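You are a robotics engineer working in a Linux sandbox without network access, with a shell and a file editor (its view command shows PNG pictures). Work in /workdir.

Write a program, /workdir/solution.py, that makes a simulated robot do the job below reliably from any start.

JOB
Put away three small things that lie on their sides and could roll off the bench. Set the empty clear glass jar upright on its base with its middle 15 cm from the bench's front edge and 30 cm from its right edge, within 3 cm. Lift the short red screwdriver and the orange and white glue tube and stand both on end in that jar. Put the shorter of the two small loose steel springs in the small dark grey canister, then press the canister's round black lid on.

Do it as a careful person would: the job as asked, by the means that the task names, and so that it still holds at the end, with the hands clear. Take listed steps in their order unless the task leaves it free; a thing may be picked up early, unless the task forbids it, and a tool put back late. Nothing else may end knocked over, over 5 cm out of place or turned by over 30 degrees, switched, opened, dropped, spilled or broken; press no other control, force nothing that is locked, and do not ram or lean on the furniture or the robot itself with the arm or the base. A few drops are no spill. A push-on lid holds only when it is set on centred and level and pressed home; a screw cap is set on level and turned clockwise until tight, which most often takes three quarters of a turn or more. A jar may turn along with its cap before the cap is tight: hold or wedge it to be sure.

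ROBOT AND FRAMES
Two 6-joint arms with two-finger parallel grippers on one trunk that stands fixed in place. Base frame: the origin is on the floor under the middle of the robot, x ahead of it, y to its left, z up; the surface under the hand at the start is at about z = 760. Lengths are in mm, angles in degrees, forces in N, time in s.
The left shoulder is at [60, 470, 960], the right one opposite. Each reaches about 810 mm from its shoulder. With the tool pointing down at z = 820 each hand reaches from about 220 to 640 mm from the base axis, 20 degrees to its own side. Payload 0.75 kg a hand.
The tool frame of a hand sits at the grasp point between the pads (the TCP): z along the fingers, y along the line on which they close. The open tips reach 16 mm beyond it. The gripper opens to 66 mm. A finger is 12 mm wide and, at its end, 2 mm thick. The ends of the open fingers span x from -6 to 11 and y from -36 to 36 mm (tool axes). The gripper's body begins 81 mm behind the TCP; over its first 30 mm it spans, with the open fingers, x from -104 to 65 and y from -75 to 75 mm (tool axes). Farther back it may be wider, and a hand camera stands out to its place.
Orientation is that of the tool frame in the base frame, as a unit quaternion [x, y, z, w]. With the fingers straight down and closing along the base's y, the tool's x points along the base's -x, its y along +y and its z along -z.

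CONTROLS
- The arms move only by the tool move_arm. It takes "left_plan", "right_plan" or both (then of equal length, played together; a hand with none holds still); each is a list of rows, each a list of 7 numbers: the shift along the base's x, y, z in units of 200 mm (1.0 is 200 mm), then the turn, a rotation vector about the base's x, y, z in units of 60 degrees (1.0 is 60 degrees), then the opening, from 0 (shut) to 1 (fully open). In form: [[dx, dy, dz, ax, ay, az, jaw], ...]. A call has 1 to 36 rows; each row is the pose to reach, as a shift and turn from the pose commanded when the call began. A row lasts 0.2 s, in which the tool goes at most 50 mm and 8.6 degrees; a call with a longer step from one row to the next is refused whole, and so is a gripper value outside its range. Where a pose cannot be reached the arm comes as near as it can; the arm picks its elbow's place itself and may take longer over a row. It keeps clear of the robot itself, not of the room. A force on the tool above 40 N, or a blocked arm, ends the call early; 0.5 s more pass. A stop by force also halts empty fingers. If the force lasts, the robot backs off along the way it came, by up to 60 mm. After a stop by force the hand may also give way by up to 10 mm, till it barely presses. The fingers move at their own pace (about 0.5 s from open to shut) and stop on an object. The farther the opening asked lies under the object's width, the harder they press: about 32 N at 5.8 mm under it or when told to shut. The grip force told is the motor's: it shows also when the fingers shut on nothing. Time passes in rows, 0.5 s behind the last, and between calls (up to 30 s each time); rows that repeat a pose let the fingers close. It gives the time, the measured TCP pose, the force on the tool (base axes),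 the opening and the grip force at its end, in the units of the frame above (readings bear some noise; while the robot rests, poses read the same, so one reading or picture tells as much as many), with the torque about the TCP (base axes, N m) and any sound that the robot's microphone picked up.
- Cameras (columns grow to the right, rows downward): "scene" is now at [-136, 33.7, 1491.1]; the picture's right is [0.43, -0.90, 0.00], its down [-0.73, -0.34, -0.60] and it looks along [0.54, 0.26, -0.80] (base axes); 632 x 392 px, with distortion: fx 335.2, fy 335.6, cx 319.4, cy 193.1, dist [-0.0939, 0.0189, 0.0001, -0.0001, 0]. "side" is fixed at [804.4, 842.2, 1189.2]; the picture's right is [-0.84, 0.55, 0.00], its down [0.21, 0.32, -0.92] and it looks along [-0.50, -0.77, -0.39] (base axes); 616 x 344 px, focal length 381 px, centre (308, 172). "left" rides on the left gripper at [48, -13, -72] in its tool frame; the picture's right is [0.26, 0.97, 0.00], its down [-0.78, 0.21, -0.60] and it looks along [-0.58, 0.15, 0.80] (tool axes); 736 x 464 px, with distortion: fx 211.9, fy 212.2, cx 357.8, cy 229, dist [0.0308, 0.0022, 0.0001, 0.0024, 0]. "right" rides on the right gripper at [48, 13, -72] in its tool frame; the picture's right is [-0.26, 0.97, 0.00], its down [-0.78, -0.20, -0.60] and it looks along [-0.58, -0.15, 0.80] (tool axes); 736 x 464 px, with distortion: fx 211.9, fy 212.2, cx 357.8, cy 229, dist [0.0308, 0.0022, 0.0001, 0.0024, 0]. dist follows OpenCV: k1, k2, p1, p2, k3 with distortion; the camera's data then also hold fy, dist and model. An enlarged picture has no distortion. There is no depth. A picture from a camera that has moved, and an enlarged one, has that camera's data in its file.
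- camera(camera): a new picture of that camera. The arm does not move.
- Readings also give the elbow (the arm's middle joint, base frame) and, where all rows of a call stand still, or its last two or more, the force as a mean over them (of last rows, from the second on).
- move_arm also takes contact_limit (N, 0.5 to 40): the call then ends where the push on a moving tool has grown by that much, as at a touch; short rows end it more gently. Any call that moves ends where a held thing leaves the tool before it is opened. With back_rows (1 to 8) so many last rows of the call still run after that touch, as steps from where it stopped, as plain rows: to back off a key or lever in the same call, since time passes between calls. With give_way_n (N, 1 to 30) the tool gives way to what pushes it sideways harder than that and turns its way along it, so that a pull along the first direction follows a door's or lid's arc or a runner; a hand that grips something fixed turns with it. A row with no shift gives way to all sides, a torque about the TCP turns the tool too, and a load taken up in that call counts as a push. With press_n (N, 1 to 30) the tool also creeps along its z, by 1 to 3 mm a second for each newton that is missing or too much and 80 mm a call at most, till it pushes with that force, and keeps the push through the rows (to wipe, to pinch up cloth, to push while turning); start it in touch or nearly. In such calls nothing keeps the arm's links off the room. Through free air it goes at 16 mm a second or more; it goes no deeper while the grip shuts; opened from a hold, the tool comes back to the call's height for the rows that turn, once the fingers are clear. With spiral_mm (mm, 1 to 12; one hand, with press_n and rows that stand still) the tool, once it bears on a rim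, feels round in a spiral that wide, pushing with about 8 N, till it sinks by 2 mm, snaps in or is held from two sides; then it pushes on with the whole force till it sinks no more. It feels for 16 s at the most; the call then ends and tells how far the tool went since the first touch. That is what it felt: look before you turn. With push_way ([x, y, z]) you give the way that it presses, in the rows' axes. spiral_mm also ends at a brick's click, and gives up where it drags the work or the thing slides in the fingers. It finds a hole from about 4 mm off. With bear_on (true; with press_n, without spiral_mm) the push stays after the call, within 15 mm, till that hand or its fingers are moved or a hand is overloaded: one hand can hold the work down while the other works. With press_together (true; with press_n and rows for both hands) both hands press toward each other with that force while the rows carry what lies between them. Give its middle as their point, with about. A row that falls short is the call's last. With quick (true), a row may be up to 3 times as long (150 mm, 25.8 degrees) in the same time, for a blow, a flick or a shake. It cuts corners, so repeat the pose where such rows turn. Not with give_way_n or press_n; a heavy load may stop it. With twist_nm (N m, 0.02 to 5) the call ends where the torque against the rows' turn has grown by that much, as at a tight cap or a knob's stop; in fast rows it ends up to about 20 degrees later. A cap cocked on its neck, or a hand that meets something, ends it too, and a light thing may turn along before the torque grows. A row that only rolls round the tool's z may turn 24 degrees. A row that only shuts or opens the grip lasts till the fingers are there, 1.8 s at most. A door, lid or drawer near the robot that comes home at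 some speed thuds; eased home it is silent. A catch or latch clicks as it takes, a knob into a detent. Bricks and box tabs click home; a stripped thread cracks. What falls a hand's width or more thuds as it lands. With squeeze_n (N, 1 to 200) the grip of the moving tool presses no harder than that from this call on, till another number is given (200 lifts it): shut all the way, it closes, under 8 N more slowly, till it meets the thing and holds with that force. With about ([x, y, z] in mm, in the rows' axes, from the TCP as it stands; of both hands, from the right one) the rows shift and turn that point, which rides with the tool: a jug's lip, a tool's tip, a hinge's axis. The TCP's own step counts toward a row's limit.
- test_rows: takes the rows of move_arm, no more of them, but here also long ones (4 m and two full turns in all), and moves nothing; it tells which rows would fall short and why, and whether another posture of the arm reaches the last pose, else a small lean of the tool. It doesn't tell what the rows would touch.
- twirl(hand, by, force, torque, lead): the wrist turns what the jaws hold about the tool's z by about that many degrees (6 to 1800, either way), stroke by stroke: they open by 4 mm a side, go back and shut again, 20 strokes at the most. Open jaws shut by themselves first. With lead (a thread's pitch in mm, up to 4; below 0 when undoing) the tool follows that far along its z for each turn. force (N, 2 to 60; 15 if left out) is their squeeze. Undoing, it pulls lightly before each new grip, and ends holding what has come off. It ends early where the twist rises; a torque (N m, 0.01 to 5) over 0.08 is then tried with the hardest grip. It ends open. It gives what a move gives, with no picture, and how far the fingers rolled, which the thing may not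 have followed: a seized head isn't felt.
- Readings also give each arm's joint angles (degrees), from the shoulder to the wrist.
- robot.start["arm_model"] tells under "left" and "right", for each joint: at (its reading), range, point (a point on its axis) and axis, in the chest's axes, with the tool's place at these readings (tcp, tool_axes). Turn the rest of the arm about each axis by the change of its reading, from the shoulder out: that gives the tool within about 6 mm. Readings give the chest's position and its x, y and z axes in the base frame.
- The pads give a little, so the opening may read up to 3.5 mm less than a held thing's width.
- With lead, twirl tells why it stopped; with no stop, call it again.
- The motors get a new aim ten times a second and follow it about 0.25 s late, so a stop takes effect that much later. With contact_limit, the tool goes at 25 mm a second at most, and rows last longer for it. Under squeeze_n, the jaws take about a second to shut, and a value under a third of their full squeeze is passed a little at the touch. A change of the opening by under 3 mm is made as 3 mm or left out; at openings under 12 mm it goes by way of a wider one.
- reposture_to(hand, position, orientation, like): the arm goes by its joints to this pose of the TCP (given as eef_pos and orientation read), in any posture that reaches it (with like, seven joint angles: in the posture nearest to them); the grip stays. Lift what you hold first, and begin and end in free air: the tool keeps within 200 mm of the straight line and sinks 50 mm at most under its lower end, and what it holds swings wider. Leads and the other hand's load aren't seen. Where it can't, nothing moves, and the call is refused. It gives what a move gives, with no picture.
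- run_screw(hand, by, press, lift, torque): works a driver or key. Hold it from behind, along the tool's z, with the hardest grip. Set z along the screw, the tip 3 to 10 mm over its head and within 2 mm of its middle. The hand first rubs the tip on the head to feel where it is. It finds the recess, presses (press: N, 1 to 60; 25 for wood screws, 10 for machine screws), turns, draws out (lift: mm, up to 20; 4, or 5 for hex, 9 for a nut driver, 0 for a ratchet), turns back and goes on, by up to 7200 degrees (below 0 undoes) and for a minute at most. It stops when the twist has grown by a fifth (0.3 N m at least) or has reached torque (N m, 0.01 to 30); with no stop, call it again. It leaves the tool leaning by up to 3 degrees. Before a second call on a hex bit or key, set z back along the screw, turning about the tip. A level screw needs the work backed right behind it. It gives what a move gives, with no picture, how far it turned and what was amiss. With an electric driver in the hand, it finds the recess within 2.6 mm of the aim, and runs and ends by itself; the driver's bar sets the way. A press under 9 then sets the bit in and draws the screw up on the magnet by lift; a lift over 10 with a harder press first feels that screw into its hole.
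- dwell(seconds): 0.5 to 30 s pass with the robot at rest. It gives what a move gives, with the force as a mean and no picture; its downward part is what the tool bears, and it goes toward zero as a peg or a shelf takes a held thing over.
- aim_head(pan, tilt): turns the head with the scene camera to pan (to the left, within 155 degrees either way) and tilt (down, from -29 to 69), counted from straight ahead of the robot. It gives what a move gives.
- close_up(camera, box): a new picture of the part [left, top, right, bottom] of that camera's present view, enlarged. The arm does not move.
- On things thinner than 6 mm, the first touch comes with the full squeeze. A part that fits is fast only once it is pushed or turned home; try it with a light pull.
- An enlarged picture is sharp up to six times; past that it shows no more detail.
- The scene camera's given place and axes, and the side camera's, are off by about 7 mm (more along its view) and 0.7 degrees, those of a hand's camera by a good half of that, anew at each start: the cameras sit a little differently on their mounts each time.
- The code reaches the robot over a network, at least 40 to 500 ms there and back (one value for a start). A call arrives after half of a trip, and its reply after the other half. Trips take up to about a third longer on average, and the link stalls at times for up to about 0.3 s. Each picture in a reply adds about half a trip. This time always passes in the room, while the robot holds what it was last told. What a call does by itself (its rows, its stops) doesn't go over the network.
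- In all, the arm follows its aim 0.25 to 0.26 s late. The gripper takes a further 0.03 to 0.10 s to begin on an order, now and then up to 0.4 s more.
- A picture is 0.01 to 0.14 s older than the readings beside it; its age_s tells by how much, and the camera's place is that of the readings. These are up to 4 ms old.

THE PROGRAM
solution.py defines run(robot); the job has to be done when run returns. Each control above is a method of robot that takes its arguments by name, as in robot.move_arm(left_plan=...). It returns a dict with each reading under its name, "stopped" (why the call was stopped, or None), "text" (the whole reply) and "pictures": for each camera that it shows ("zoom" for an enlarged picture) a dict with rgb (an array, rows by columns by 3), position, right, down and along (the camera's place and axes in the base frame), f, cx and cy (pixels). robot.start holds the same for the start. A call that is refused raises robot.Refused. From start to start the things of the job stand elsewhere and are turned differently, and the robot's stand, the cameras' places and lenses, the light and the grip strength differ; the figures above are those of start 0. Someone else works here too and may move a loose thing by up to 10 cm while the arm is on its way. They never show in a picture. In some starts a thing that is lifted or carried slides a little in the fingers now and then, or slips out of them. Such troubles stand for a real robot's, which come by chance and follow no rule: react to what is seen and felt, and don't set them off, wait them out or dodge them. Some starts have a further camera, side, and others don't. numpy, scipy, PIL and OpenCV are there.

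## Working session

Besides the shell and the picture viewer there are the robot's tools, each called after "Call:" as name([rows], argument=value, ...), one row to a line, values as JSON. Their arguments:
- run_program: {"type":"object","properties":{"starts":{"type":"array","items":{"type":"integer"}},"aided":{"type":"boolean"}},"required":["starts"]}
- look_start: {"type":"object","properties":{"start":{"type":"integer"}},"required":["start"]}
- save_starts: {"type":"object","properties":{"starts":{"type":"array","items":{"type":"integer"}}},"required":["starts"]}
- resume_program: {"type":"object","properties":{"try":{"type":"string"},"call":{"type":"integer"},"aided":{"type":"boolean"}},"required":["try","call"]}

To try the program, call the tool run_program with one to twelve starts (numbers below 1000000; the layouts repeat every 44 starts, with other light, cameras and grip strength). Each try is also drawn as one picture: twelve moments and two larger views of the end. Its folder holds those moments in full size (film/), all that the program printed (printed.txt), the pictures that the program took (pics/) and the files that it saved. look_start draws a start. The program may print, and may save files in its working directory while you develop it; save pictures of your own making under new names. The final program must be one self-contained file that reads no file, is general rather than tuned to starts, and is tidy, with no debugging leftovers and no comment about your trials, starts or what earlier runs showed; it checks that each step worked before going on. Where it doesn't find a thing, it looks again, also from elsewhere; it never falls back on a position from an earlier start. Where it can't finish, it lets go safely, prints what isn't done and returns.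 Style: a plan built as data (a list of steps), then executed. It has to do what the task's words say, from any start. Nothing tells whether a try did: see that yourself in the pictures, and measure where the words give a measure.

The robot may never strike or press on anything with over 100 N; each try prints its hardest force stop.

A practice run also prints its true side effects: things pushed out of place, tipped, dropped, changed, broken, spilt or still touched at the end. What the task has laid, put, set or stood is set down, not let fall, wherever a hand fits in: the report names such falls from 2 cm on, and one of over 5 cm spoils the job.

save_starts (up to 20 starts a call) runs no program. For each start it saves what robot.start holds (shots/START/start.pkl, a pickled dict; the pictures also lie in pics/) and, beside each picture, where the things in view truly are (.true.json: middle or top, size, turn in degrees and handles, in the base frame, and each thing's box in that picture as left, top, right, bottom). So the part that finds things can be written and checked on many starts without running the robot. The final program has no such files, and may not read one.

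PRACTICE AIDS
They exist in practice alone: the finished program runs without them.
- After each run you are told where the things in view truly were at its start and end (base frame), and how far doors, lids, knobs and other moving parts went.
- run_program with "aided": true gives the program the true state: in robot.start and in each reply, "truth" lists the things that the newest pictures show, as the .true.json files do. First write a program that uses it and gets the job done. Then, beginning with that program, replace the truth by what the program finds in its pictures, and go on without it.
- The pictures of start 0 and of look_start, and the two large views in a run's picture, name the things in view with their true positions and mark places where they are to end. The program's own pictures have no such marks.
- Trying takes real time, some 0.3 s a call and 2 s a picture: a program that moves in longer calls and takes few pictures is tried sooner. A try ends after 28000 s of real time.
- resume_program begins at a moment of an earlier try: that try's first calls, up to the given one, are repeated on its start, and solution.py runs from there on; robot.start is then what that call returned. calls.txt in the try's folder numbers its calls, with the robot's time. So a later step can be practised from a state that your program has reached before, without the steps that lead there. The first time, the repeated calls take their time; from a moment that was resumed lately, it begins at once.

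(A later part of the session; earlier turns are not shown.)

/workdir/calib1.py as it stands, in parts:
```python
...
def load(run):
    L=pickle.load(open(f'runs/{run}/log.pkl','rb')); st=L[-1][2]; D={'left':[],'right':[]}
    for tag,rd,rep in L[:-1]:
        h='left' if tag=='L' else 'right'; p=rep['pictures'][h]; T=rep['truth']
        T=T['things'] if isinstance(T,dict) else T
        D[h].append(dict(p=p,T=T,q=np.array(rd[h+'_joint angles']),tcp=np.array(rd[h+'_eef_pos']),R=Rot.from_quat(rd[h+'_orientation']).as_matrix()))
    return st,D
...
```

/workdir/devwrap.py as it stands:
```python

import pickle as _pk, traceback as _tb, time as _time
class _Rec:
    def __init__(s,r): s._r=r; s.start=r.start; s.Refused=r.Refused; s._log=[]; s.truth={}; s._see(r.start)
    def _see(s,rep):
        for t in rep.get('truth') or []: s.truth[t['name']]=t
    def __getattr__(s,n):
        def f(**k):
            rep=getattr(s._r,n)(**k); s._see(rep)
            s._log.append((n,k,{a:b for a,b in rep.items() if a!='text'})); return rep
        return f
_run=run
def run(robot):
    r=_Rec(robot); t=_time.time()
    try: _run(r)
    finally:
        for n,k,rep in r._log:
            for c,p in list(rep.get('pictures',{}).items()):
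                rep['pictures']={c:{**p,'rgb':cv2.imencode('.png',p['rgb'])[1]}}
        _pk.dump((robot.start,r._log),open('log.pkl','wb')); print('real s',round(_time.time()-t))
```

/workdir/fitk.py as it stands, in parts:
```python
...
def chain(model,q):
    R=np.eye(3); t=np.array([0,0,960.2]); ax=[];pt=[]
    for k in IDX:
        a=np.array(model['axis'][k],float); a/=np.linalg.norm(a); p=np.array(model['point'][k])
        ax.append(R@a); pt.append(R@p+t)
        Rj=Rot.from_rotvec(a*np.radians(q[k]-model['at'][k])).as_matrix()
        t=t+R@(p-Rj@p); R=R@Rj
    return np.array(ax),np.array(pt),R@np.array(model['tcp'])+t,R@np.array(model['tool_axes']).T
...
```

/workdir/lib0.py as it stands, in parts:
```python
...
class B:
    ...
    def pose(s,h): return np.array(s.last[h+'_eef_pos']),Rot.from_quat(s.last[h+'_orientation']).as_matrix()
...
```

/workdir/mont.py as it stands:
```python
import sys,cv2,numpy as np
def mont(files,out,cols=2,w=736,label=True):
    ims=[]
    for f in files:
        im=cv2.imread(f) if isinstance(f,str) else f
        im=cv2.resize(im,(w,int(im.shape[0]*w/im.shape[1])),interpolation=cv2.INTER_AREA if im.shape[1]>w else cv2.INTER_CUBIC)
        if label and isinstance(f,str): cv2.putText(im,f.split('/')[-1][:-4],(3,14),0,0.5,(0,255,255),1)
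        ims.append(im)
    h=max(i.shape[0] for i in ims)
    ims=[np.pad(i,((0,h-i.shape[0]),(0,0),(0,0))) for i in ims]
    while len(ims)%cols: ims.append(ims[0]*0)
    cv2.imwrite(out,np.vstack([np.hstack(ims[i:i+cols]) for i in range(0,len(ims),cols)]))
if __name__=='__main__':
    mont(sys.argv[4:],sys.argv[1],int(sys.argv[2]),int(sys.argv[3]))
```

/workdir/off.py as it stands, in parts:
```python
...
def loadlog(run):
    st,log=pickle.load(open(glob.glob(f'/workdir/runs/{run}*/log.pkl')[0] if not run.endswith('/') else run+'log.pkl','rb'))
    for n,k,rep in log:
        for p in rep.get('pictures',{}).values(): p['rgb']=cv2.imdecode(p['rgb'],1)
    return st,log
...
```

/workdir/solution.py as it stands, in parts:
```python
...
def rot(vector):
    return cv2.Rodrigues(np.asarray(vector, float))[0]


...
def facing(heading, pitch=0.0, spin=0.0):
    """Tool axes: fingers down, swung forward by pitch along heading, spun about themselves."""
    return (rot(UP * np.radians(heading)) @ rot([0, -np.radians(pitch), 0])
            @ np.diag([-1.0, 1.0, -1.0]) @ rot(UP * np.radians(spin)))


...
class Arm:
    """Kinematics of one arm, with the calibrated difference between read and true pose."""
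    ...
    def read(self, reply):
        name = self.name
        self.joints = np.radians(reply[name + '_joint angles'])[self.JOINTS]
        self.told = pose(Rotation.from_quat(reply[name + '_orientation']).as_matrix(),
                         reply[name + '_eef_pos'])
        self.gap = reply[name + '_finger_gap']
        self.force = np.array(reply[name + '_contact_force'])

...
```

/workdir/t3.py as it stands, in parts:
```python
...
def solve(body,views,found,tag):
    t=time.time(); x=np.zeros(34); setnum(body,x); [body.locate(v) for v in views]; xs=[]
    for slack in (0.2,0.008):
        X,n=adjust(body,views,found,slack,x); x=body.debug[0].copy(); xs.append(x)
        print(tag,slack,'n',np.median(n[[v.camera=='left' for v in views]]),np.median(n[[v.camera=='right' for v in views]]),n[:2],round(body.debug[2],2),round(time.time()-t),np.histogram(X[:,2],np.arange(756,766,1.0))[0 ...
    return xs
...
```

View /workdir/v/m.png

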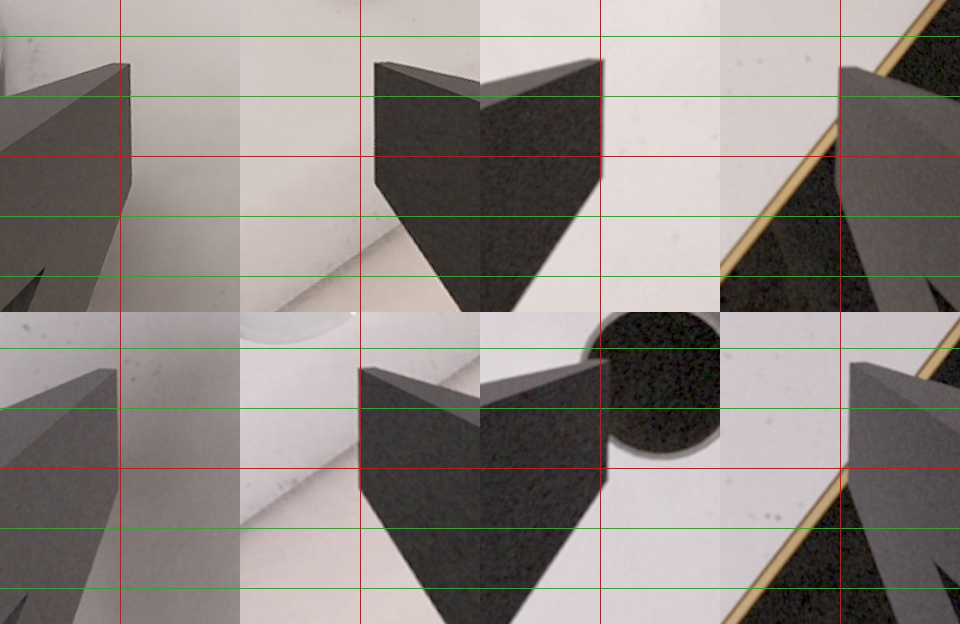

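```bash
cd /workdir; cat > t5.py <<'E'
from off import *
np.set_printoptions(precision=2)
for run in ['010_start3','010_start10']:
    st,log=loadlog(run)
    for h in ('left','right'):
        a=Arm(h,st); cmd=pose(facing(0),a.told[:3,3]); D=[]; pq=a.joints
        for n,k,rep in log:
            if n!='move_arm' or h+'_plan' not in k: continue
            rows=np.array(k[h+'_plan']); a.read(rep)
            c0=cmd; cmd=pose(rot(np.radians(rows[-1,3:6]*60))@cmd[:3,:3],cmd[:3,3]+rows[-1,:3]*200)
            if rep['stopped']: break
            pre=pose(rot(np.radians(rows[-3,3:6]*60))@c0[:3,:3],c0[:3,3]+rows[-3,:3]*200) if len(rows)>2 else c0
            qt=a.solve(a.told,a.joints); qc=a.solve(cmd,a.joints); qp=a.solve(pre,a.joints)
            if qc is None or qp is None: continue
            ax,pt,T=a.chain(qt); J=np.r_[np.cross(ax,T[:3,3]-pt).T/1000,ax.T]; tau=J.T@np.r_[a.force,rep[h+'_torque']]
            D.append((np.degrees(qc-qt),np.degrees(qc-qp),np.degrees(qt-pq),tau)); pq=qt
        D=np.array(D); print(run,h,len(D))
        for j in range(6):
            up=(D[:,1,j]>0.2)&(D[:,2,j]>0.6); dn=(D[:,1,j]<-0.2)&(D[:,2,j]<-0.6); f=np.polyfit(D[:,3,j],D[:,0,j],1)
            print('  j',j,'up %.2f±%.2f dn %.2f±%.2f'%(D[up,0,j].mean(),D[up,0,j].std(),D[dn,0,j].mean(),D[dn,0,j].std()),'tau up %.2f±%.2f dn %.2f±%.2f'%(D[up,3,j].mean(),D[up,3,j].std(),D[dn,3,j].mean(),D[dn,3,j].std()),'lag=',f,'res %.2f'%np.std(np.polyval(f,D[:,3,j])-D[:,0,j]))
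E
python3 t5.py 2>&1 | grep -v Warn
```

```text
010_start3 left 61
  j 0 up 0.20±0.15 dn -0.07±0.15 tau up -0.26±0.90 dn 0.32±0.53 lag= [-0.06  0.06] res 0.17
  j 1 up 0.39±0.47 dn -2.08±0.31 tau up 1.55±1.50 dn -0.97±1.10 lag= [ 0.22 -0.71] res 0.91
  j 2 up 0.02±0.71 dn -0.93±0.85 tau up -5.25±1.79 dn 5.49±1.11 lag= [-0.07 -0.52] res 0.76
  j 3 up -0.10±0.25 dn -0.23±0.36 tau up 0.16±0.20 dn 0.01±0.28 lag= [ 0.18 -0.2 ] res 0.22
  j 4 up 0.10±0.51 dn -0.40±0.50 tau up 2.94±2.46 dn -3.42±2.47 lag= [ 0.03 -0.16] res 0.55
  j 5 up 0.35±0.26 dn -0.03±0.13 tau up -0.04±0.02 dn 0.04±0.03 lag= [-3.42  0.16] res 0.20
010_start3 right 18
  j 0 up 0.36±0.12 dn 0.07±0.22 tau up 0.36±0.93 dn 0.54±0.87 lag= [-0.06  0.21] res 0.22
  j 1 up -0.28±0.55 dn -2.02±0.63 tau up 1.47±1.15 dn -0.34±0.57 lag= [ 0.03 -1.4 ] res 1.13
  j 2 up 2.05±0.52 dn 1.80±0.84 tau up -4.74±1.37 dn 4.74±1.96 lag= [0.01 1.96] res 0.80
  j 3 up -0.13±0.35 dn -0.69±0.27 tau up -0.00±0.28 dn -0.14±0.10 lag= [-0.14 -0.4 ] res 0.43
  j 4 up -1.69±0.75 dn -2.26±0.42 tau up 0.28±3.40 dn -1.16±4.40 lag= [-0.05 -2.14] res 0.72
  j 5 up 0.61±0.61 dn -0.31±0.62 tau up -0.04±0.02 dn 0.04±0.03 lag= [-5.75  0.15] res 0.68
010_start10 left 44
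  j 0 up 0.29±0.25 dn 0.06±0.22 tau up -0.12±0.83 dn 0.05±0.58 lag= [0.04 0.18] res 0.21
  j 1 up -0.06±0.42 dn -1.99±0.29 tau up 1.76±1.56 dn -0.14±0.27 lag= [ 0.17 -0.85] res 0.81
  j 2 up 0.99±0.90 dn -0.10±0.59 tau up -4.77±1.16 dn 6.05±1.14 lag= [-0.09  0.43] res 0.67
  j 3 up -0.08±0.34 dn -0.21±0.33 tau up 0.10±0.17 dn 0.03±0.41 lag= [ 0.32 -0.26] res 0.27
  j 4 up -0.53±0.39 dn -1.05±0.56 tau up 2.74±2.71 dn -2.34±2.36 lag= [ 0.05 -0.78] res 0.48
  j 5 up 0.53±0.37 dn 0.10±0.33 tau up -0.04±0.03 dn 0.04±0.02 lag= [-3.38  0.32] res 0.32
010_start10 right 18
  j 0 up 0.23±0.13 dn -0.04±0.15 tau up 0.47±0.88 dn 0.64±1.13 lag= [0.   0.08] res 0.19
  j 1 up -0.30±0.51 dn -1.78±0.70 tau up 1.26±1.53 dn -0.73±0.57 lag= [ 0.15 -1.41] res 0.95
  j 2 up 1.60±0.37 dn 1.38±0.65 tau up -5.24±1.05 dn 4.60±1.51 lag= [-0.02  1.45] res 0.64
  j 3 up -0.04±0.23 dn -0.39±0.16 tau up -0.02±0.23 dn -0.22±0.23 lag= [ 0.16 -0.24] res 0.32
  j 4 up -1.54±0.51 dn -1.88±0.50 tau up 0.44±3.50 dn -1.59±4.04 lag= [-0.06 -1.84] res 0.58
  j 5 up 0.56±0.43 dn -0.27±0.46 tau up -0.03±0.02 dn 0.04±0.03 lag= [-7.71  0.2 ] res 0.47
```

```bash
cd /workdir; ls; wc -l src/*.py exp1.py devwrap.py off.py; cat src/a_core.py
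```

```text
ba.py
ba_006_start10.pkl
ba_006_start3.pkl
calib1.py
devwrap.py
exp1.py
fing.py
fing2.py
fitk.py
geo.py
lib0.py
mont.py
off.py
pics
ref10.npy
ref3.npy
runs
shots
solution.py
src
start0
t1.py
t2.py
t3.py
t4.py
t5.py
tab.py
v
  245 src/a_core.py
   93 src/b_robot.py
  135 src/c_calib.py
   31 exp1.py
   20 devwrap.py
   53 off.py
  577 total
"""Put the screwdriver and the glue tube in the jar and the short spring in the canister.

The arms' readings are off by joint offsets, so the program first calibrates both arms and
the cameras against each other from pictures of the bench. All later poses are true poses in
the base frame (mm, radians unless a name says degrees), held as 4 x 4 matrices.
"""
import itertools

import cv2
import numpy as np
from scipy import ndimage, optimize
from scipy.spatial.transform import Rotation

TABLE = 760.0
UP = np.array([0.0, 0.0, 1.0])
OPEN = 66.0
TIP = 16.0
PAD_X = 2.0
# Cross sections of one finger: tool z, half width along x, inner and outer face along y.
FINGER = np.array([[16, 5.5, 0, 1.6], [0, 11, 1.4, 8], [-20, 18, 3.2, 17],
                   [-40, 26, 5, 25], [-55, 30, 6.3, 27], [-78, 30, 6.3, 27]])


class Trouble(Exception):
    """A step did not work out."""


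# ---------------------------------------------------------------- geometry

def unit(v):
    v = np.asarray(v, float)
    return v / np.linalg.norm(v, axis=-1, keepdims=True)


def rot(vector):
    return cv2.Rodrigues(np.asarray(vector, float))[0]


def rotvec(matrix):
    return Rotation.from_matrix(matrix[:3, :3]).as_rotvec()


def pose(rotation, position):
    matrix = np.eye(4)
    matrix[:3, :3], matrix[:3, 3] = rotation, position
    return matrix


def inverse(matrix):
    return pose(matrix[:3, :3].T, -matrix[:3, :3].T @ matrix[:3, 3])


def apply(matrix, points):
    return np.asarray(points, float) @ matrix[:3, :3].T + matrix[:3, 3]


def shifted(matrix, by):
    return pose(matrix[:3, :3], matrix[:3, 3] + by)


def difference(target, now):
    """Shift and turn (base axes) that lead from one pose to another."""
    return target[:3, 3] - now[:3, 3], rotvec(target[:3, :3] @ now[:3, :3].T)


def flat(degrees):
    """The level direction with this heading."""
    a = np.radians(degrees)
    return np.array([np.cos(a), np.sin(a), 0.0])


def heading_of(vector):
    return np.degrees(np.arctan2(vector[1], vector[0]))


def facing(heading, pitch=0.0, spin=0.0):
    """Tool axes: fingers down, swung forward by pitch along heading, spun about themselves."""
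    return (rot(UP * np.radians(heading)) @ rot([0, -np.radians(pitch), 0])
            @ np.diag([-1.0, 1.0, -1.0]) @ rot(UP * np.radians(spin)))


def skew(v):
    return np.cross(np.eye(3), np.asarray(v)[..., None, :])


def finger_points(gap, side):
    """Corners of one finger's cross sections in the tool frame."""
    return np.array([[PAD_X + sx * half, side * (gap / 2 + y), z]
                     for z, half, *faces in FINGER for sx in (-1, 1) for y in faces])


# ---------------------------------------------------------------- cameras

class View:
    """One picture with its camera model."""

    def __init__(self, picture, camera, joints=None):
        self.rgb = np.ascontiguousarray(picture['rgb'])
        self.camera, self.joints = camera, joints
        axes = np.array([picture['right'], picture['down'], picture['along']], float).T
        self.told = pose(Rotation.from_matrix(axes).as_matrix(), picture['position'])
        self.pose = self.told
        self.focal = np.array([picture['f'], picture.get('fy', picture['f'])], float)
        self.middle = np.array([picture['cx'], picture['cy']], float)
        dist = picture.get('dist')
        self.dist = np.zeros(5) if dist is None else np.array(dist, float)
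        self.size = np.array(self.rgb.shape[1::-1])
        self.free = np.full(self.rgb.shape[:2], 255, np.uint8)

    @property
    def place(self):
        return self.pose[:3, 3]

    def project(self, points):
        """Pixels of base-frame points; far outside the picture for those behind the camera."""
        q = (np.asarray(points, float) - self.place) @ self.pose[:3, :3]
        depth = np.maximum(q[..., 2], 1e-3)
        x, y = np.clip(q[..., 0] / depth, -4, 4), np.clip(q[..., 1] / depth, -4, 4)
        if self.dist.any():
            k1, k2, p1, p2, k3 = self.dist
            r2 = x * x + y * y
            gain = 1 + r2 * (k1 + r2 * (k2 + r2 * k3))
            x, y = (x * gain + 2 * p1 * x * y + p2 * (r2 + 2 * x * x),
                    y * gain + 2 * p2 * x * y + p1 * (r2 + 2 * y * y))
        return np.stack([x, y], -1) * self.focal + self.middle

    def sample(self, image, points, smooth=True):
        """Values of an image of this view at base-frame points (0 outside the picture)."""
        pixels = self.project(points).astype(np.float32)
        count = pixels.size // 2
        grid = np.zeros((-(-count // 1024) * 1024, 2), np.float32)
        grid[:count] = pixels.reshape(-1, 2)
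        found = cv2.remap(image, grid.reshape(-1, 1024, 2), None,
                          cv2.INTER_LINEAR if smooth else cv2.INTER_NEAREST)
        tail = image.shape[2:]
        return found.reshape((-1,) + tail)[:count].reshape(pixels.shape[:-1] + tail)

    def sees(self, points):
        return self.sample(self.free, points, smooth=False) > 0

    def hide(self, points, margin=0):
        """Mark the outline of a convex body as hiding what lies behind it."""
        hull = cv2.convexHull(np.int32(np.clip(self.project(points), -9000, 9000)))
        cv2.fillConvexPoly(self.free, hull, 0)
        if margin >= 1:
            cv2.polylines(self.free, [hull], True, 0, 2 * int(margin))


def plane_grid(x_range, y_range, z, step):
    """Points of a level grid; rows run along y, columns along x."""
    x, y = np.meshgrid(np.arange(*x_range, step), np.arange(*y_range, step))
    return np.stack([x, y, np.full_like(x, z)], -1).astype(float)


# ---------------------------------------------------------------- arms

class Arm:
    """Kinematics of one arm, with the calibrated difference between read and true pose."""
    JOINTS = [0, 1, 3, 4, 5, 6]

    def __init__(self, name, start):
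        model = start['arm_model'][name]
        chest = pose(np.array(start['chest axes']).T, start['chest position'])
        pick = lambda key: np.array([model[key][j] for j in self.JOINTS], float)
        self.name = name
        self.axes = unit(pick('axis')) @ chest[:3, :3].T
        self.points = apply(chest, pick('point'))
        self.zero, self.limits = np.radians(pick('at')), np.radians(pick('range'))
        tool_axes = Rotation.from_matrix(np.array(model['tool_axes']).T).as_matrix()
        self.tool = chest @ pose(tool_axes, model['tcp'])
        self.offsets = np.zeros(8)
        self.read(start)
        self.commanded, self.jaw = self.told, self.gap / OPEN
        self.lag = np.zeros(6)

    def read(self, reply):
        name = self.name
        self.joints = np.radians(reply[name + '_joint angles'])[self.JOINTS]
        self.told = pose(Rotation.from_quat(reply[name + '_orientation']).as_matrix(),
                         reply[name + '_eef_pos'])
        self.gap = reply[name + '_finger_gap']
        self.force = np.array(reply[name + '_contact_force'])

    def chain(self, joints):
        """Joint axes, points on them and the tool pose."""
        turn, shift = np.eye(3), np.zeros(3)
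        axes, points = np.empty((6, 3)), np.empty((6, 3))
        for j, angle in enumerate(joints - self.zero):
            axes[j], points[j] = turn @ self.axes[j], turn @ self.points[j] + shift
            turn = turn @ rot(self.axes[j] * angle)
            shift = points[j] - turn @ self.points[j]
        return axes, points, pose(turn, shift) @ self.tool

    def error_terms(self, joints):
        """Joint errors per calibration number: six offsets, sag of shoulder and elbow."""
        axes, points, tool = self.chain(joints)
        hand = apply(tool, [0, 0, -130])
        terms = np.c_[np.eye(6), np.zeros((6, 2))]
        for k, j in enumerate((1, 2)):
            terms[j, 6 + k] = axes[j] @ np.cross(hand - points[j], -UP) / 300
        return terms

    def correction(self, joints):
        """The rigid motion that takes read poses to true ones in this posture."""
        true = joints + self.error_terms(joints) @ self.offsets
        return self.chain(true)[2] @ inverse(self.chain(joints)[2])

    @property
    def pose(self):
        return self.correction(self.joints) @ self.told

    def solve(self, target, seed):
        """Joint angles near the seed that give this read pose, or None."""
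        joints = np.array(seed, float)
        for _ in range(40):
            axes, points, tool = self.chain(joints)
            shift, turn = difference(target, tool)
            if np.linalg.norm(shift) < 0.02 and np.linalg.norm(turn) < 2e-4:
                return joints
            jacobian = np.r_[np.cross(axes, tool[:3, 3] - points).T, 200 * axes.T]
            step = np.linalg.solve(jacobian.T @ jacobian + 4 * np.eye(6),
                                   jacobian.T @ np.r_[shift, 200 * turn])
            joints += step * min(1.0, 0.5 / np.abs(step).max())
        return None

    def posture(self, target, margin=3.0):
        """Read joint angles for a true pose (elbow up, wrist bent down), or None."""
        wrist = apply(target, [0, 0, -200]) - self.points[0]
        seed = np.radians([0, 20, 75, 0, 85, 0])
        now = self.chain(seed)[1][4] - self.points[0]
        seed[0] += self.axes[0, 2] * np.radians(heading_of(wrist) - heading_of(now))
        axes, _, tool = self.chain(seed)
        seed[5] += axes[5] @ rotvec(target[:3, :3] @ tool[:3, :3].T)
        joints = self.solve(target, seed)
        if joints is None:
            return None
        joints -= self.error_terms(joints) @ self.offsets
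        joints = (joints + np.pi) % (2 * np.pi) - np.pi
        return joints if self.room(joints) > margin and joints[4] > 0.15 else None

    def room(self, joints):
        """Degrees to the nearest joint limit; a stretched elbow counts as one."""
        spare = np.degrees(np.minimum(joints - self.limits[:, 0], self.limits[:, 1] - joints))
        spare[2] -= 14
        return spare.min()
```

```bash
cd /workdir; cat src/b_robot.py; cat src/c_calib.py; cat exp1.py; cat devwrap.py; cat off.py
```

```text
class Body:
    """Moves the arms to true poses and takes calibrated pictures."""

    def __init__(self, robot):
        self.robot = robot
        self.arms = {name: Arm(name, robot.start) for name in ('left', 'right')}
        self.mounts = {name: np.zeros(6) for name in ('left', 'right', 'scene')}
        self.wide = {name: View(robot.start['pictures'][name], name) for name in self.mounts}
        self.reply = robot.start

    def call(self, control, **arguments):
        self.reply = getattr(self.robot, control)(**arguments)
        for arm in self.arms.values():
            arm.read(self.reply)
        return self.reply

    # ---- pictures

    def locate(self, view):
        """Give a view its calibrated camera pose."""
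        mount = self.mounts[view.camera]
        view.pose = view.told @ pose(rot(mount[:3]), mount[3:])
        if view.joints is not None:
            view.pose = self.arms[view.camera].correction(view.joints) @ view.pose
        return view

    def finish(self, picture, camera):
        arm = self.arms.get(camera)
        view = self.locate(View(picture, camera, arm.joints.copy() if arm else None))
        if arm:
            for side in (-1, 1):
                points = finger_points(arm.gap, side)
                view.hide(apply(arm.pose, points[points[:, 2] > -60]), view.focal[0] * 0.02)
        return view

    def look(self, camera):
        picture = self.robot.camera(camera=camera)['pictures'][camera]
        self.wide[camera] = self.finish(picture, camera)
        return self.wide[camera]

    def eye(self, camera, tool=None):
        """The camera's present true pose, without taking a picture."""
        view = self.wide[camera]
        if camera in self.arms:
            view.pose = (self.arms[camera].pose if tool is None else tool) @ self.on_hand[camera]
        return view

    # ---- motion

    def play(self, arm, poses, jaw=None, **options):
        """Run commanded poses as rows; returns why the call stopped, or None."""
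        arm.jaw = arm.jaw if jaw is None else jaw
        for first in range(0, len(poses), 36):
            part = poses[first:first + 36]
            rows = []
            for target in part:
                shift, turn = difference(target, arm.commanded)
                rows.append([*map(float, shift / 200), *map(float, np.degrees(turn) / 60),
                             float(arm.jaw)])
            reply = self.call('move_arm', **{arm.name + '_plan': rows}, **options)
            arm.commanded = part[-1]
            if reply['stopped']:
                arm.commanded = arm.told
                return reply['stopped']
        return None

    def route(self, arm, targets, stride):
        """Commanded poses along straight lines through true poses."""
        poses, now, joints = [], arm.commanded, arm.joints
        for target in targets:
            goal = arm.posture(target, margin=0)
            if goal is None:
                raise Trouble(f'the {arm.name} hand cannot reach {target[:3, 3].round()}')
            end = inverse(arm.correction(goal)) @ target
            shift = end[:3, 3] - now[:3, 3]
            sweep = sum(np.linalg.norm(difference(arm.chain(joints + (goal - joints) * b)[2],
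                                                  arm.chain(joints + (goal - joints) * a)[2])[1])
                        for a, b in zip(np.arange(6) / 6, np.arange(1, 7) / 6))
            count = int(np.ceil(max(np.linalg.norm(shift) / stride, np.degrees(sweep) / 6.5, 1)))
            first = now[:3, :3] @ arm.chain(joints)[2][:3, :3].T
            last = end[:3, :3] @ arm.chain(goal)[2][:3, :3].T
            for share in np.arange(1, count + 1) / count:
                trim = rot((1 - share) * rotvec(first) + share * rotvec(last))
                turn = trim @ arm.chain(joints + (goal - joints) * share)[2][:3, :3]
                poses.append(pose(turn, now[:3, 3] + shift * share))
            now, joints = end, goal
        return poses

    def go(self, arm, *targets, jaw=None, stride=40.0, **options):
        poses = self.route(arm, targets, stride)
        return self.play(arm, poses + poses[-1:], jaw, **options)


# ---------------------------------------------------------------- calibration

def below(u, v):
    """Directions of a stereographic map of everything under a camera."""
    r2 = u * u + v * v
    return np.stack([2 * u, 2 * v, r2 - 1], -1) / (1 + r2)[..., None]


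def landmarks(view):
    """Distinct spots of a view: their rays (camera axes) and their upright SIFT descriptions."""
    step = 0.5 / view.focal[0]
    u, v = np.meshgrid(*[np.arange(-0.9, 0.9, 0.01)] * 2)
    seen = view.sees(view.place + 1000 * below(u, v))
    u, v = np.meshgrid(np.arange(u[seen].min(), u[seen].max(), step),
                       np.arange(v[seen].min(), v[seen].max(), step))
    points = view.place + 1000 * below(u, v)
    grey = view.sample(cv2.cvtColor(view.rgb, cv2.COLOR_RGB2GRAY), points)
    usable = cv2.erode(np.uint8(view.sees(points)), np.ones((7, 7), np.uint8))
    sift = cv2.SIFT_create(contrastThreshold=CT)
    spots = {}
    for spot in sift.detect(grey, usable):
        if spot.size < 14:
            spot.angle = 0
            spots[round(spot.pt[0]), round(spot.pt[1]), round(spot.size)] = spot
    spots, looks = sift.compute(grey, sorted(spots.values(), key=lambda s: -s.response)[:1200])
    if looks is None:
        return np.zeros((0, 3)), np.zeros((0, 128), np.float32)
    at = (np.array([spot.pt for spot in spots]) - 0.25) * step + [u[0, 0], v[0, 0]]
    return below(*at.T) @ view.pose[:3, :3], np.sqrt(looks / looks.sum(1, keepdims=True))


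def link_landmarks(views, found, slack):
    """Lists of (view, landmark) that show the same spot; slack is the angle that a ray may miss."""
    pairs = []
    for i, j in itertools.combinations(range(len(views)), 2):
        (rays_a, looks_a), (rays_b, looks_b) = found[i], found[j]
        if min(len(rays_a), len(rays_b)) < 20:
            continue
        a, b = (np.float32(rays @ view.pose[:3, :3].T)
                for rays, view in ((rays_a, views[i]), (rays_b, views[j])))
        base = np.float32(unit(views[j].place - views[i].place))
        across = unit(np.cross(base, a)).astype(np.float32) @ b.T
        fits = ((np.abs(across) < slack) & (a @ b.T > MAXANG)
                & ((a @ base)[:, None] - (b @ base)[None] > -slack))
        alike = np.where(fits, looks_a @ looks_b.T, 0)
        rows, best = np.arange(len(alike)), alike.argmax(1)
        first, mutual = alike[rows, best], alike.argmax(0)[best] == rows
        alike[rows, best] = 0
        good = mutual & (first > SIM) & (1 - first < 0.55 * (1 - alike.max(1)))
        rows, best = rows[good], best[good]
        if len(rows) < 12:
            continue
        if slack > 0.05:
            u, v = rays_a[rows], rays_b[best]
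            _, agree = cv2.findEssentialMat(u[:, :2] / u[:, 2:], v[:, :2] / v[:, 2:], np.eye(3),
                                            cv2.RANSAC, 0.99, 0.003, 300)
            if agree is None or agree.sum() < 11:
                continue
            rows, best = rows[agree.ravel() > 0], best[agree.ravel() > 0]
        pairs += [(-first[x], (i, x), (j, y)) for x, y in zip(rows, best)]
    tracks = {}
    for _, one, other in sorted(pairs):
        a, b = (tracks.setdefault(key, dict([key])) for key in (one, other))
        if not a.keys() & b.keys():
            a.update(b)
            tracks.update({key: a for key in b.items()})
    return [list(t.items()) for t in {id(t): t for t in tracks.values()}.values() if len(t) >= MINV]


CT=0.015; MAXANG=0.75; SIM=0.92; MINV=3
def adjust(body, views, found, slack, numbers):
    """Fit joint offsets, camera mounts and landmark places to all pictures at once.

    Returns the landmarks that fit and how many of them each view shows.
    """
    tracks = link_landmarks(views, found, slack)
    if len(tracks) < 50:
        return np.zeros((0, 3)), np.zeros(len(views), int)
    which = np.array([i for track in tracks for i, _ in track])
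    spot = np.array([k for k, track in enumerate(tracks) for _ in track])
    rays = np.array([found[i][0][x] for track in tracks for i, x in track])
    firsts = np.flatnonzero(np.diff(spot, prepend=-1))
    poses = np.array([view.pose for view in views])[which]
    seen = np.einsum('nij,nj->ni', poses[:, :3, :3], rays)
    range_ = np.minimum((poses[:, 2, 3] - TABLE - 20) / np.maximum(-seen[:, 2], 0.1), 1500)
    places = (np.add.reduceat(poses[:, :3, 3] + seen * range_[:, None], firsts)
              / np.bincount(spot)[:, None])
    slot = {'left': 0, 'right': 14, 'scene': 20}
    spread = np.r_[np.tile(np.r_[[0.03, 0.02, 0.02, 0.05, 0.05, 0.05], [0.002] * 2,
                                 [0.006] * 3, [3.5] * 3], 2), [0.012] * 3, [8.0] * 3]
    noise = np.array([0.4 / min(view.focal[0], 500) for view in views])[which]
    noise = noise * np.array([0.6 if view.camera == 'scene' else 1 for view in views])[which]
    numbers = numbers.copy()
    for turn in range(20):
        for name, at in slot.items():
            body.mounts[name] = numbers[at + 8:at + 14].copy()
            if name in body.arms:
                body.arms[name].offsets = numbers[at:at + 8].copy()
        effect = np.zeros((len(views), 6, 34))
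        for i, view in enumerate(views):
            body.locate(view)
            at = slot[view.camera]
            effect[i, :3, at + 8:at + 11] = effect[i, 3:, at + 11:at + 14] = view.pose[:3, :3]
            if view.joints is not None:
                arm = body.arms[view.camera]
                terms = arm.error_terms(view.joints)
                axes, points, _ = arm.chain(view.joints + terms @ arm.offsets)
                effect[i, :, at:at + 8] = np.r_[axes.T, np.cross(axes, view.place - points).T] @ terms
        poses = np.array([view.pose for view in views])[which]
        sight = places[spot] - poses[:, :3, 3]
        length = np.linalg.norm(sight, axis=1)
        sight /= length[:, None]
        seen = np.einsum('nij,nj->ni', poses[:, :3, :3], rays)
        miss = np.linalg.norm(sight - seen, axis=1)
        scale = np.maximum(noise, 0.3 * slack * 0.7 ** turn)
        weight = 1 / np.hypot(scale, miss)
        by_place = (np.eye(3) - sight[:, :, None] * sight[:, None]) * (weight / length)[:, None, None]
        by_number = np.concatenate([skew(seen) * weight[:, None, None], -by_place], 2) @ effect[which]
        residual = (sight - seen) * weight[:, None]
        own = np.linalg.inv(np.add.reduceat(by_place @ by_place, firsts) + 1e-7 * np.eye(3))
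        cross = np.add.reduceat(by_place @ by_number, firsts)
        pull = np.add.reduceat(by_place @ residual[:, :, None], firsts)
        rows, mixed = by_number.reshape(-1, 34), cross.reshape(-1, 34)
        normal = rows.T @ rows - mixed.T @ (own @ cross).reshape(-1, 34) + np.diag(spread ** -2)
        slope = rows.T @ residual.ravel() - mixed.T @ (own @ pull).ravel() + numbers / spread ** 2
        step = -np.linalg.solve(normal, slope)
        numbers += step
        move = (own @ (pull + cross @ step[:, None]))[:, :, 0]
        places -= move / np.maximum(1, 3 * np.linalg.norm(move, axis=1) / length[firsts])[:, None]
    fits = miss < 2.5 * noise
    sure = np.add.reduceat(fits.astype(int), firsts) >= 3
    body.debug = (numbers, np.linalg.inv(normal), np.median(miss / noise))
    return places[sure], np.bincount(which[fits & sure[spot]], minlength=len(views))

import time
PARK={'left':pose(facing(0),[330,500,1060]),'right':pose(facing(20),[300,-380,1060])}
# station (tcp), then orientations
SURVEY={'left':[((400,470,1080),[(0,0,0),(90,10,0),(-80,15,10)]),((520,400,1010),[(-100,5,0),(0,25,70),(70,20,0),(-10,-5,0)]),((400,300,1090),[(-30,15,-70),(60,20,0),(-110,20,-40)]),
                ((470,200,1030),[(-120,20,-90),(-30,25,60),(30,15,-40)]),((330,160,1060),[(-50,0,0),(-130,25,-90),(20,25,20)]),((380,70,980),[(-50,15,-90),(-50,15,70)])],
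        'right':[((290,-130,1070),[(50,0,0),(120,20,60),(-10,20,-20)]),((410,-70,1020),[(50,15,90),(120,25,0),(-10,15,0),(50,10,-80)]),((320,0,1060),[(60,15,0),(130,30,70),(0,30,-50)]),
                 ((420,90,1050),[(60,40,0),(100,35,-40),(20,35,60)]),((300,60,970),[(70,20,0),(70,20,90),(60,20,-80)]),((330,-60,950),[(40,-10,0),(60,0,-70)])]}
def run(robot):
    body=Body(robot); L,R=body.arms['left'],body.arms['right']
    for a in (R,L): body.go(a,PARK[a.name],jaw=1)
    body.call('aim_head',pan=15,tilt=50)
    sc=body.look('scene')
    for c in ([420,0,760],[500,380,760]):
        u,v=sc.project(c); w=170
        robot.close_up(camera='scene',box=[int(u-w/2),int(v-w*.31),int(u+w/2),int(v+w*.31)])
    for a in (L,R):
        for c,oo in SURVEY[a.name]:
          for o in oo:
            T=pose(facing(*o),c); q=a.posture(T)
            if q is None: print('skip',a.name,c,o); continue
            st=body.go(a,T); body.look(a.name)
            if st: print(st)
        robot.close_up(camera=a.name,box=[260,130,460,256])
        body.go(a,PARK[a.name])
    rng=np.random.default_rng(0); c=np.array([380,60,900.]); log=[]
    body.go(L,pose(facing(-50),c))
    for i in range(40):
        d=rng.normal(size=3)*rng.choice([1,3,10]); w=rng.normal(size=3)*0.01
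        T=pose(rot(w)@L.commanded[:3,:3],L.commanded[:3,3]+d); body.play(L,[T,T]); log.append((L.commanded,L.told,L.joints,L.force))
    _pk.dump(log,open('fr.pkl','wb'))

import pickle as _pk, traceback as _tb, time as _time
class _Rec:
    def __init__(s,r): s._r=r; s.start=r.start; s.Refused=r.Refused; s._log=[]; s.truth={}; s._see(r.start)
    def _see(s,rep):
        for t in rep.get('truth') or []: s.truth[t['name']]=t
    def __getattr__(s,n):
        def f(**k):
            rep=getattr(s._r,n)(**k); s._see(rep)
            s._log.append((n,k,{a:b for a,b in rep.items() if a!='text'})); return rep
        return f
_run=run
def run(robot):
    r=_Rec(robot); t=_time.time()
    try: _run(r)
    finally:
        for n,k,rep in r._log:
            for c,p in list(rep.get('pictures',{}).items()):
                rep['pictures']={c:{**p,'rgb':cv2.imencode('.png',p['rgb'])[1]}}
        _pk.dump((robot.start,r._log),open('log.pkl','wb')); print('real s',round(_time.time()-t))
import pickle,glob,json,sys,time,cv2,numpy as np
from mont import mont
np.set_printoptions(precision=1,suppress=True,linewidth=200)
for f in sorted(glob.glob('/workdir/src/*.py')): exec(compile(open(f).read(),f,'exec'))
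def loadlog(run):
    st,log=pickle.load(open(glob.glob(f'/workdir/runs/{run}*/log.pkl')[0] if not run.endswith('/') else run+'log.pkl','rb'))
    for n,k,rep in log:
        for p in rep.get('pictures',{}).values(): p['rgb']=cv2.imdecode(p['rgb'],1)
    return st,log
class Fake:
    def __init__(s,st): s.start=st
def oldviews(run,start):
    st=pickle.load(open(f'shots/{start}/start.pkl','rb')); body=Body(Fake(st)); views=[]
    for f in sorted(glob.glob(f'runs/{run}/pics/*.json')):
        n=f.split('/')[-1][:-5]; c=n[4:]
        if n.startswith('000') or c=='scene': continue
        p=json.load(open(f)); p['rgb']=cv2.imread(f[:-4]+'png')[...,::-1]
        if c=='zoom': views.append(body.finish(p,'scene')); continue
        a=body.arms[c]; a.read(st); M=inverse(a.told)@View(st['pictures'][c],c).told
        T=View(p,c).told@inverse(M); a.joints=a.posture(T,-20); a.told=T; a.gap=66
        views.append(body.finish(p,c))
    return body,views
def replay(run):
    """body + list of (call index, view) for every picture of a logged run"""
    st,log=loadlog(run); body=Body(Fake(st)); views=[]
    for i,(n,k,rep) in enumerate(log):
        if 'left_eef_pos' in rep:
            for a in body.arms.values(): a.read(rep)
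        for c,p in rep.get('pictures',{}).items():
            if k['camera']=='side': continue
            v=body.finish(p,k['camera']); v.zoom=c=='zoom'; v.index=i; v.truth={t['name']:t for t in rep.get('truth') or []}
            if v.joints is not None: v.tool_told=body.arms[v.camera].told; v.gap=body.arms[v.camera].gap
            views.append(v)
    return body,views
def old006(run):
    L=pickle.load(open(f'runs/{run}/log.pkl','rb')); st=L[-1][2]; body=Body(Fake(st)); views=[]
    for tag,rd,rep in L[:-1]:
        for a in body.arms.values(): a.read(rd)
        h='left' if tag=='L' else 'right'; views.append(body.finish(rep['pictures'][h],h))
    return body,views
WORK=[('left',pose(facing(0),[582,403,775])),('left',pose(facing(-50,-30),[360,100,830])),('left',pose(facing(-50),[290,20,820])),('right',pose(facing(50),[320,-110,775])),('right',pose(facing(60),[290,20,820])),('right',pose(facing(60,30),[360,100,820]))]
def setnum(body,x):
    for name,at in {'left':0,'right':14,'scene':20}.items():
        body.mounts[name]=x[at+8:at+14].copy()
        if name in body.arms: body.arms[name].offsets=x[at:at+8].copy()
def workposes(body,x):
    out=[]
    for h,T in WORK:
        setnum(body,x*0); q=body.arms[h].posture(T); setnum(body,x); out.append(body.arms[h].correction(q)@T)
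    return out
def compare(body,x,ref):
    A,B=workposes(body,x),workposes(body,ref); d=[difference(a,b) for a,b in zip(A,B)]
    return 'pos '+str(np.array([np.linalg.norm(s) for s,_ in d]))+' z '+str(np.array([s[2] for s,_ in d]))+' rot '+str(np.array([np.degrees(np.linalg.norm(t)) for _,t in d]).round(2).tolist())+' mount '+str((x-ref)[11:14])+str((x-ref)[25:28])
```

View /workdir/start0/pics/000_scene.png

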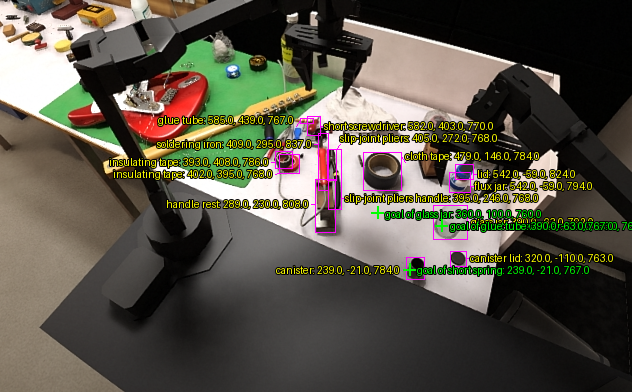

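View /workdir/start0/pics/000_side.png

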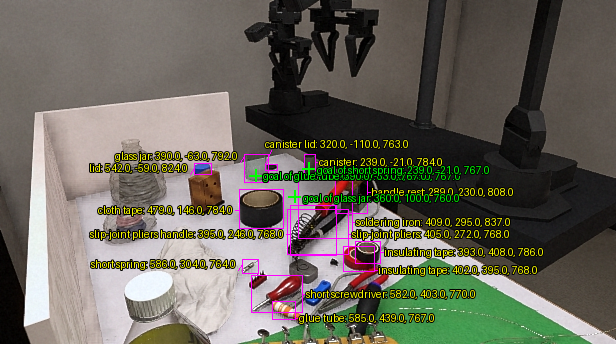

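```bash
cd /workdir; ls runs v; ls runs/010_start3 runs/010_start3/pics | head -80; cat tab.py; cat mont.py; python3 -c "
import json
for t in json.load(open('shots/0/pics/000_scene.true.json')): print(t)
" | head -60; ls shots/0 shots/0/pics
```

```text
runs:
004_start0
005_start0
006_start10
006_start3
007_start3
008_start3
009_start3
009_start7
010_start10
010_start3

v:
fm_left.png
fm_right.png
m.png
scene0.png
side0.png
runs/010_start3:
calls.txt
film
film.png
fr.pkl
log.pkl
pics
printed.txt
solution.py

runs/010_start3/pics:
000_left.json
000_left.png
000_right.json
000_right.png
000_scene.json
000_scene.png
000_side.json
000_side.png
005_scene.json
005_scene.png
006_zoom.json
006_zoom.png
007_zoom.json
007_zoom.png
009_left.json
009_left.png
012_left.json
012_left.png
015_left.json
015_left.png
017_left.json
017_left.png
020_left.json
020_left.png
023_left.json
023_left.png
025_left.json
025_left.png
028_left.json
028_left.png
030_left.json
030_left.png
033_left.json
033_left.png
035_left.json
035_left.png
038_left.json
038_left.png
041_left.json
041_left.png
044_left.json
044_left.png
046_left.json
046_left.png
049_left.json
049_left.png
051_left.json
051_left.png
054_left.json
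054_left.png
055_zoom.json
055_zoom.png
059_right.json
059_right.png
061_right.json
061_right.png
064_right.json
064_right.png
067_right.json
067_right.png
070_right.json
070_right.png
073_right.json
073_right.png
075_right.json
075_right.png
078_right.json
078_right.png
080_right.json
import json,glob,pickle
import numpy as np
def truth(s):
    T={}
    for c in ['scene','right','left','side']:
        try: j=json.load(open(f'shots/{s}/pics/000_{c}.true.json'))
        except: continue
        for t in j['things']:
            k=t['name']
            if k=='insulating tape': k+=str(int(t['size'][0]))
            T.setdefault(k,t)
    return T
if __name__=='__main__':
    names=set()
    for s in range(48):
        T=truth(s); names|=set(T)
    print(names)
    for n in sorted(names):
        print('==',n)
        for s in range(48):
            T=truth(s)
            if n in T:
                t=T[n]
                if n in ('glass jar','short screwdriver','glue tube','short spring','long spring','canister','canister lid','workbench end') or s<5:
                    print(s,t.get('centre',t.get('top')),t.get('size'),t.get('yaw'),t.get('tilt'))
import sys,cv2,numpy as np
def mont(files,out,cols=2,w=736,label=True):
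    ims=[]
    for f in files:
        im=cv2.imread(f) if isinstance(f,str) else f
        im=cv2.resize(im,(w,int(im.shape[0]*w/im.shape[1])),interpolation=cv2.INTER_AREA if im.shape[1]>w else cv2.INTER_CUBIC)
        if label and isinstance(f,str): cv2.putText(im,f.split('/')[-1][:-4],(3,14),0,0.5,(0,255,255),1)
        ims.append(im)
    h=max(i.shape[0] for i in ims)
    ims=[np.pad(i,((0,h-i.shape[0]),(0,0),(0,0))) for i in ims]
    while len(ims)%cols: ims.append(ims[0]*0)
    cv2.imwrite(out,np.vstack([np.hstack(ims[i:i+cols]) for i in range(0,len(ims),cols)]))
if __name__=='__main__':
    mont(sys.argv[4:],sys.argv[1],int(sys.argv[2]),int(sys.argv[3]))
time_s
things
shots/0:
pics
start.pkl

shots/0/pics:
000_left.json
000_left.png
000_left.true.json
000_right.json
000_right.png
000_right.true.json
000_scene.json
000_scene.png
000_scene.true.json
000_side.json
000_side.png
000_side.true.json
```

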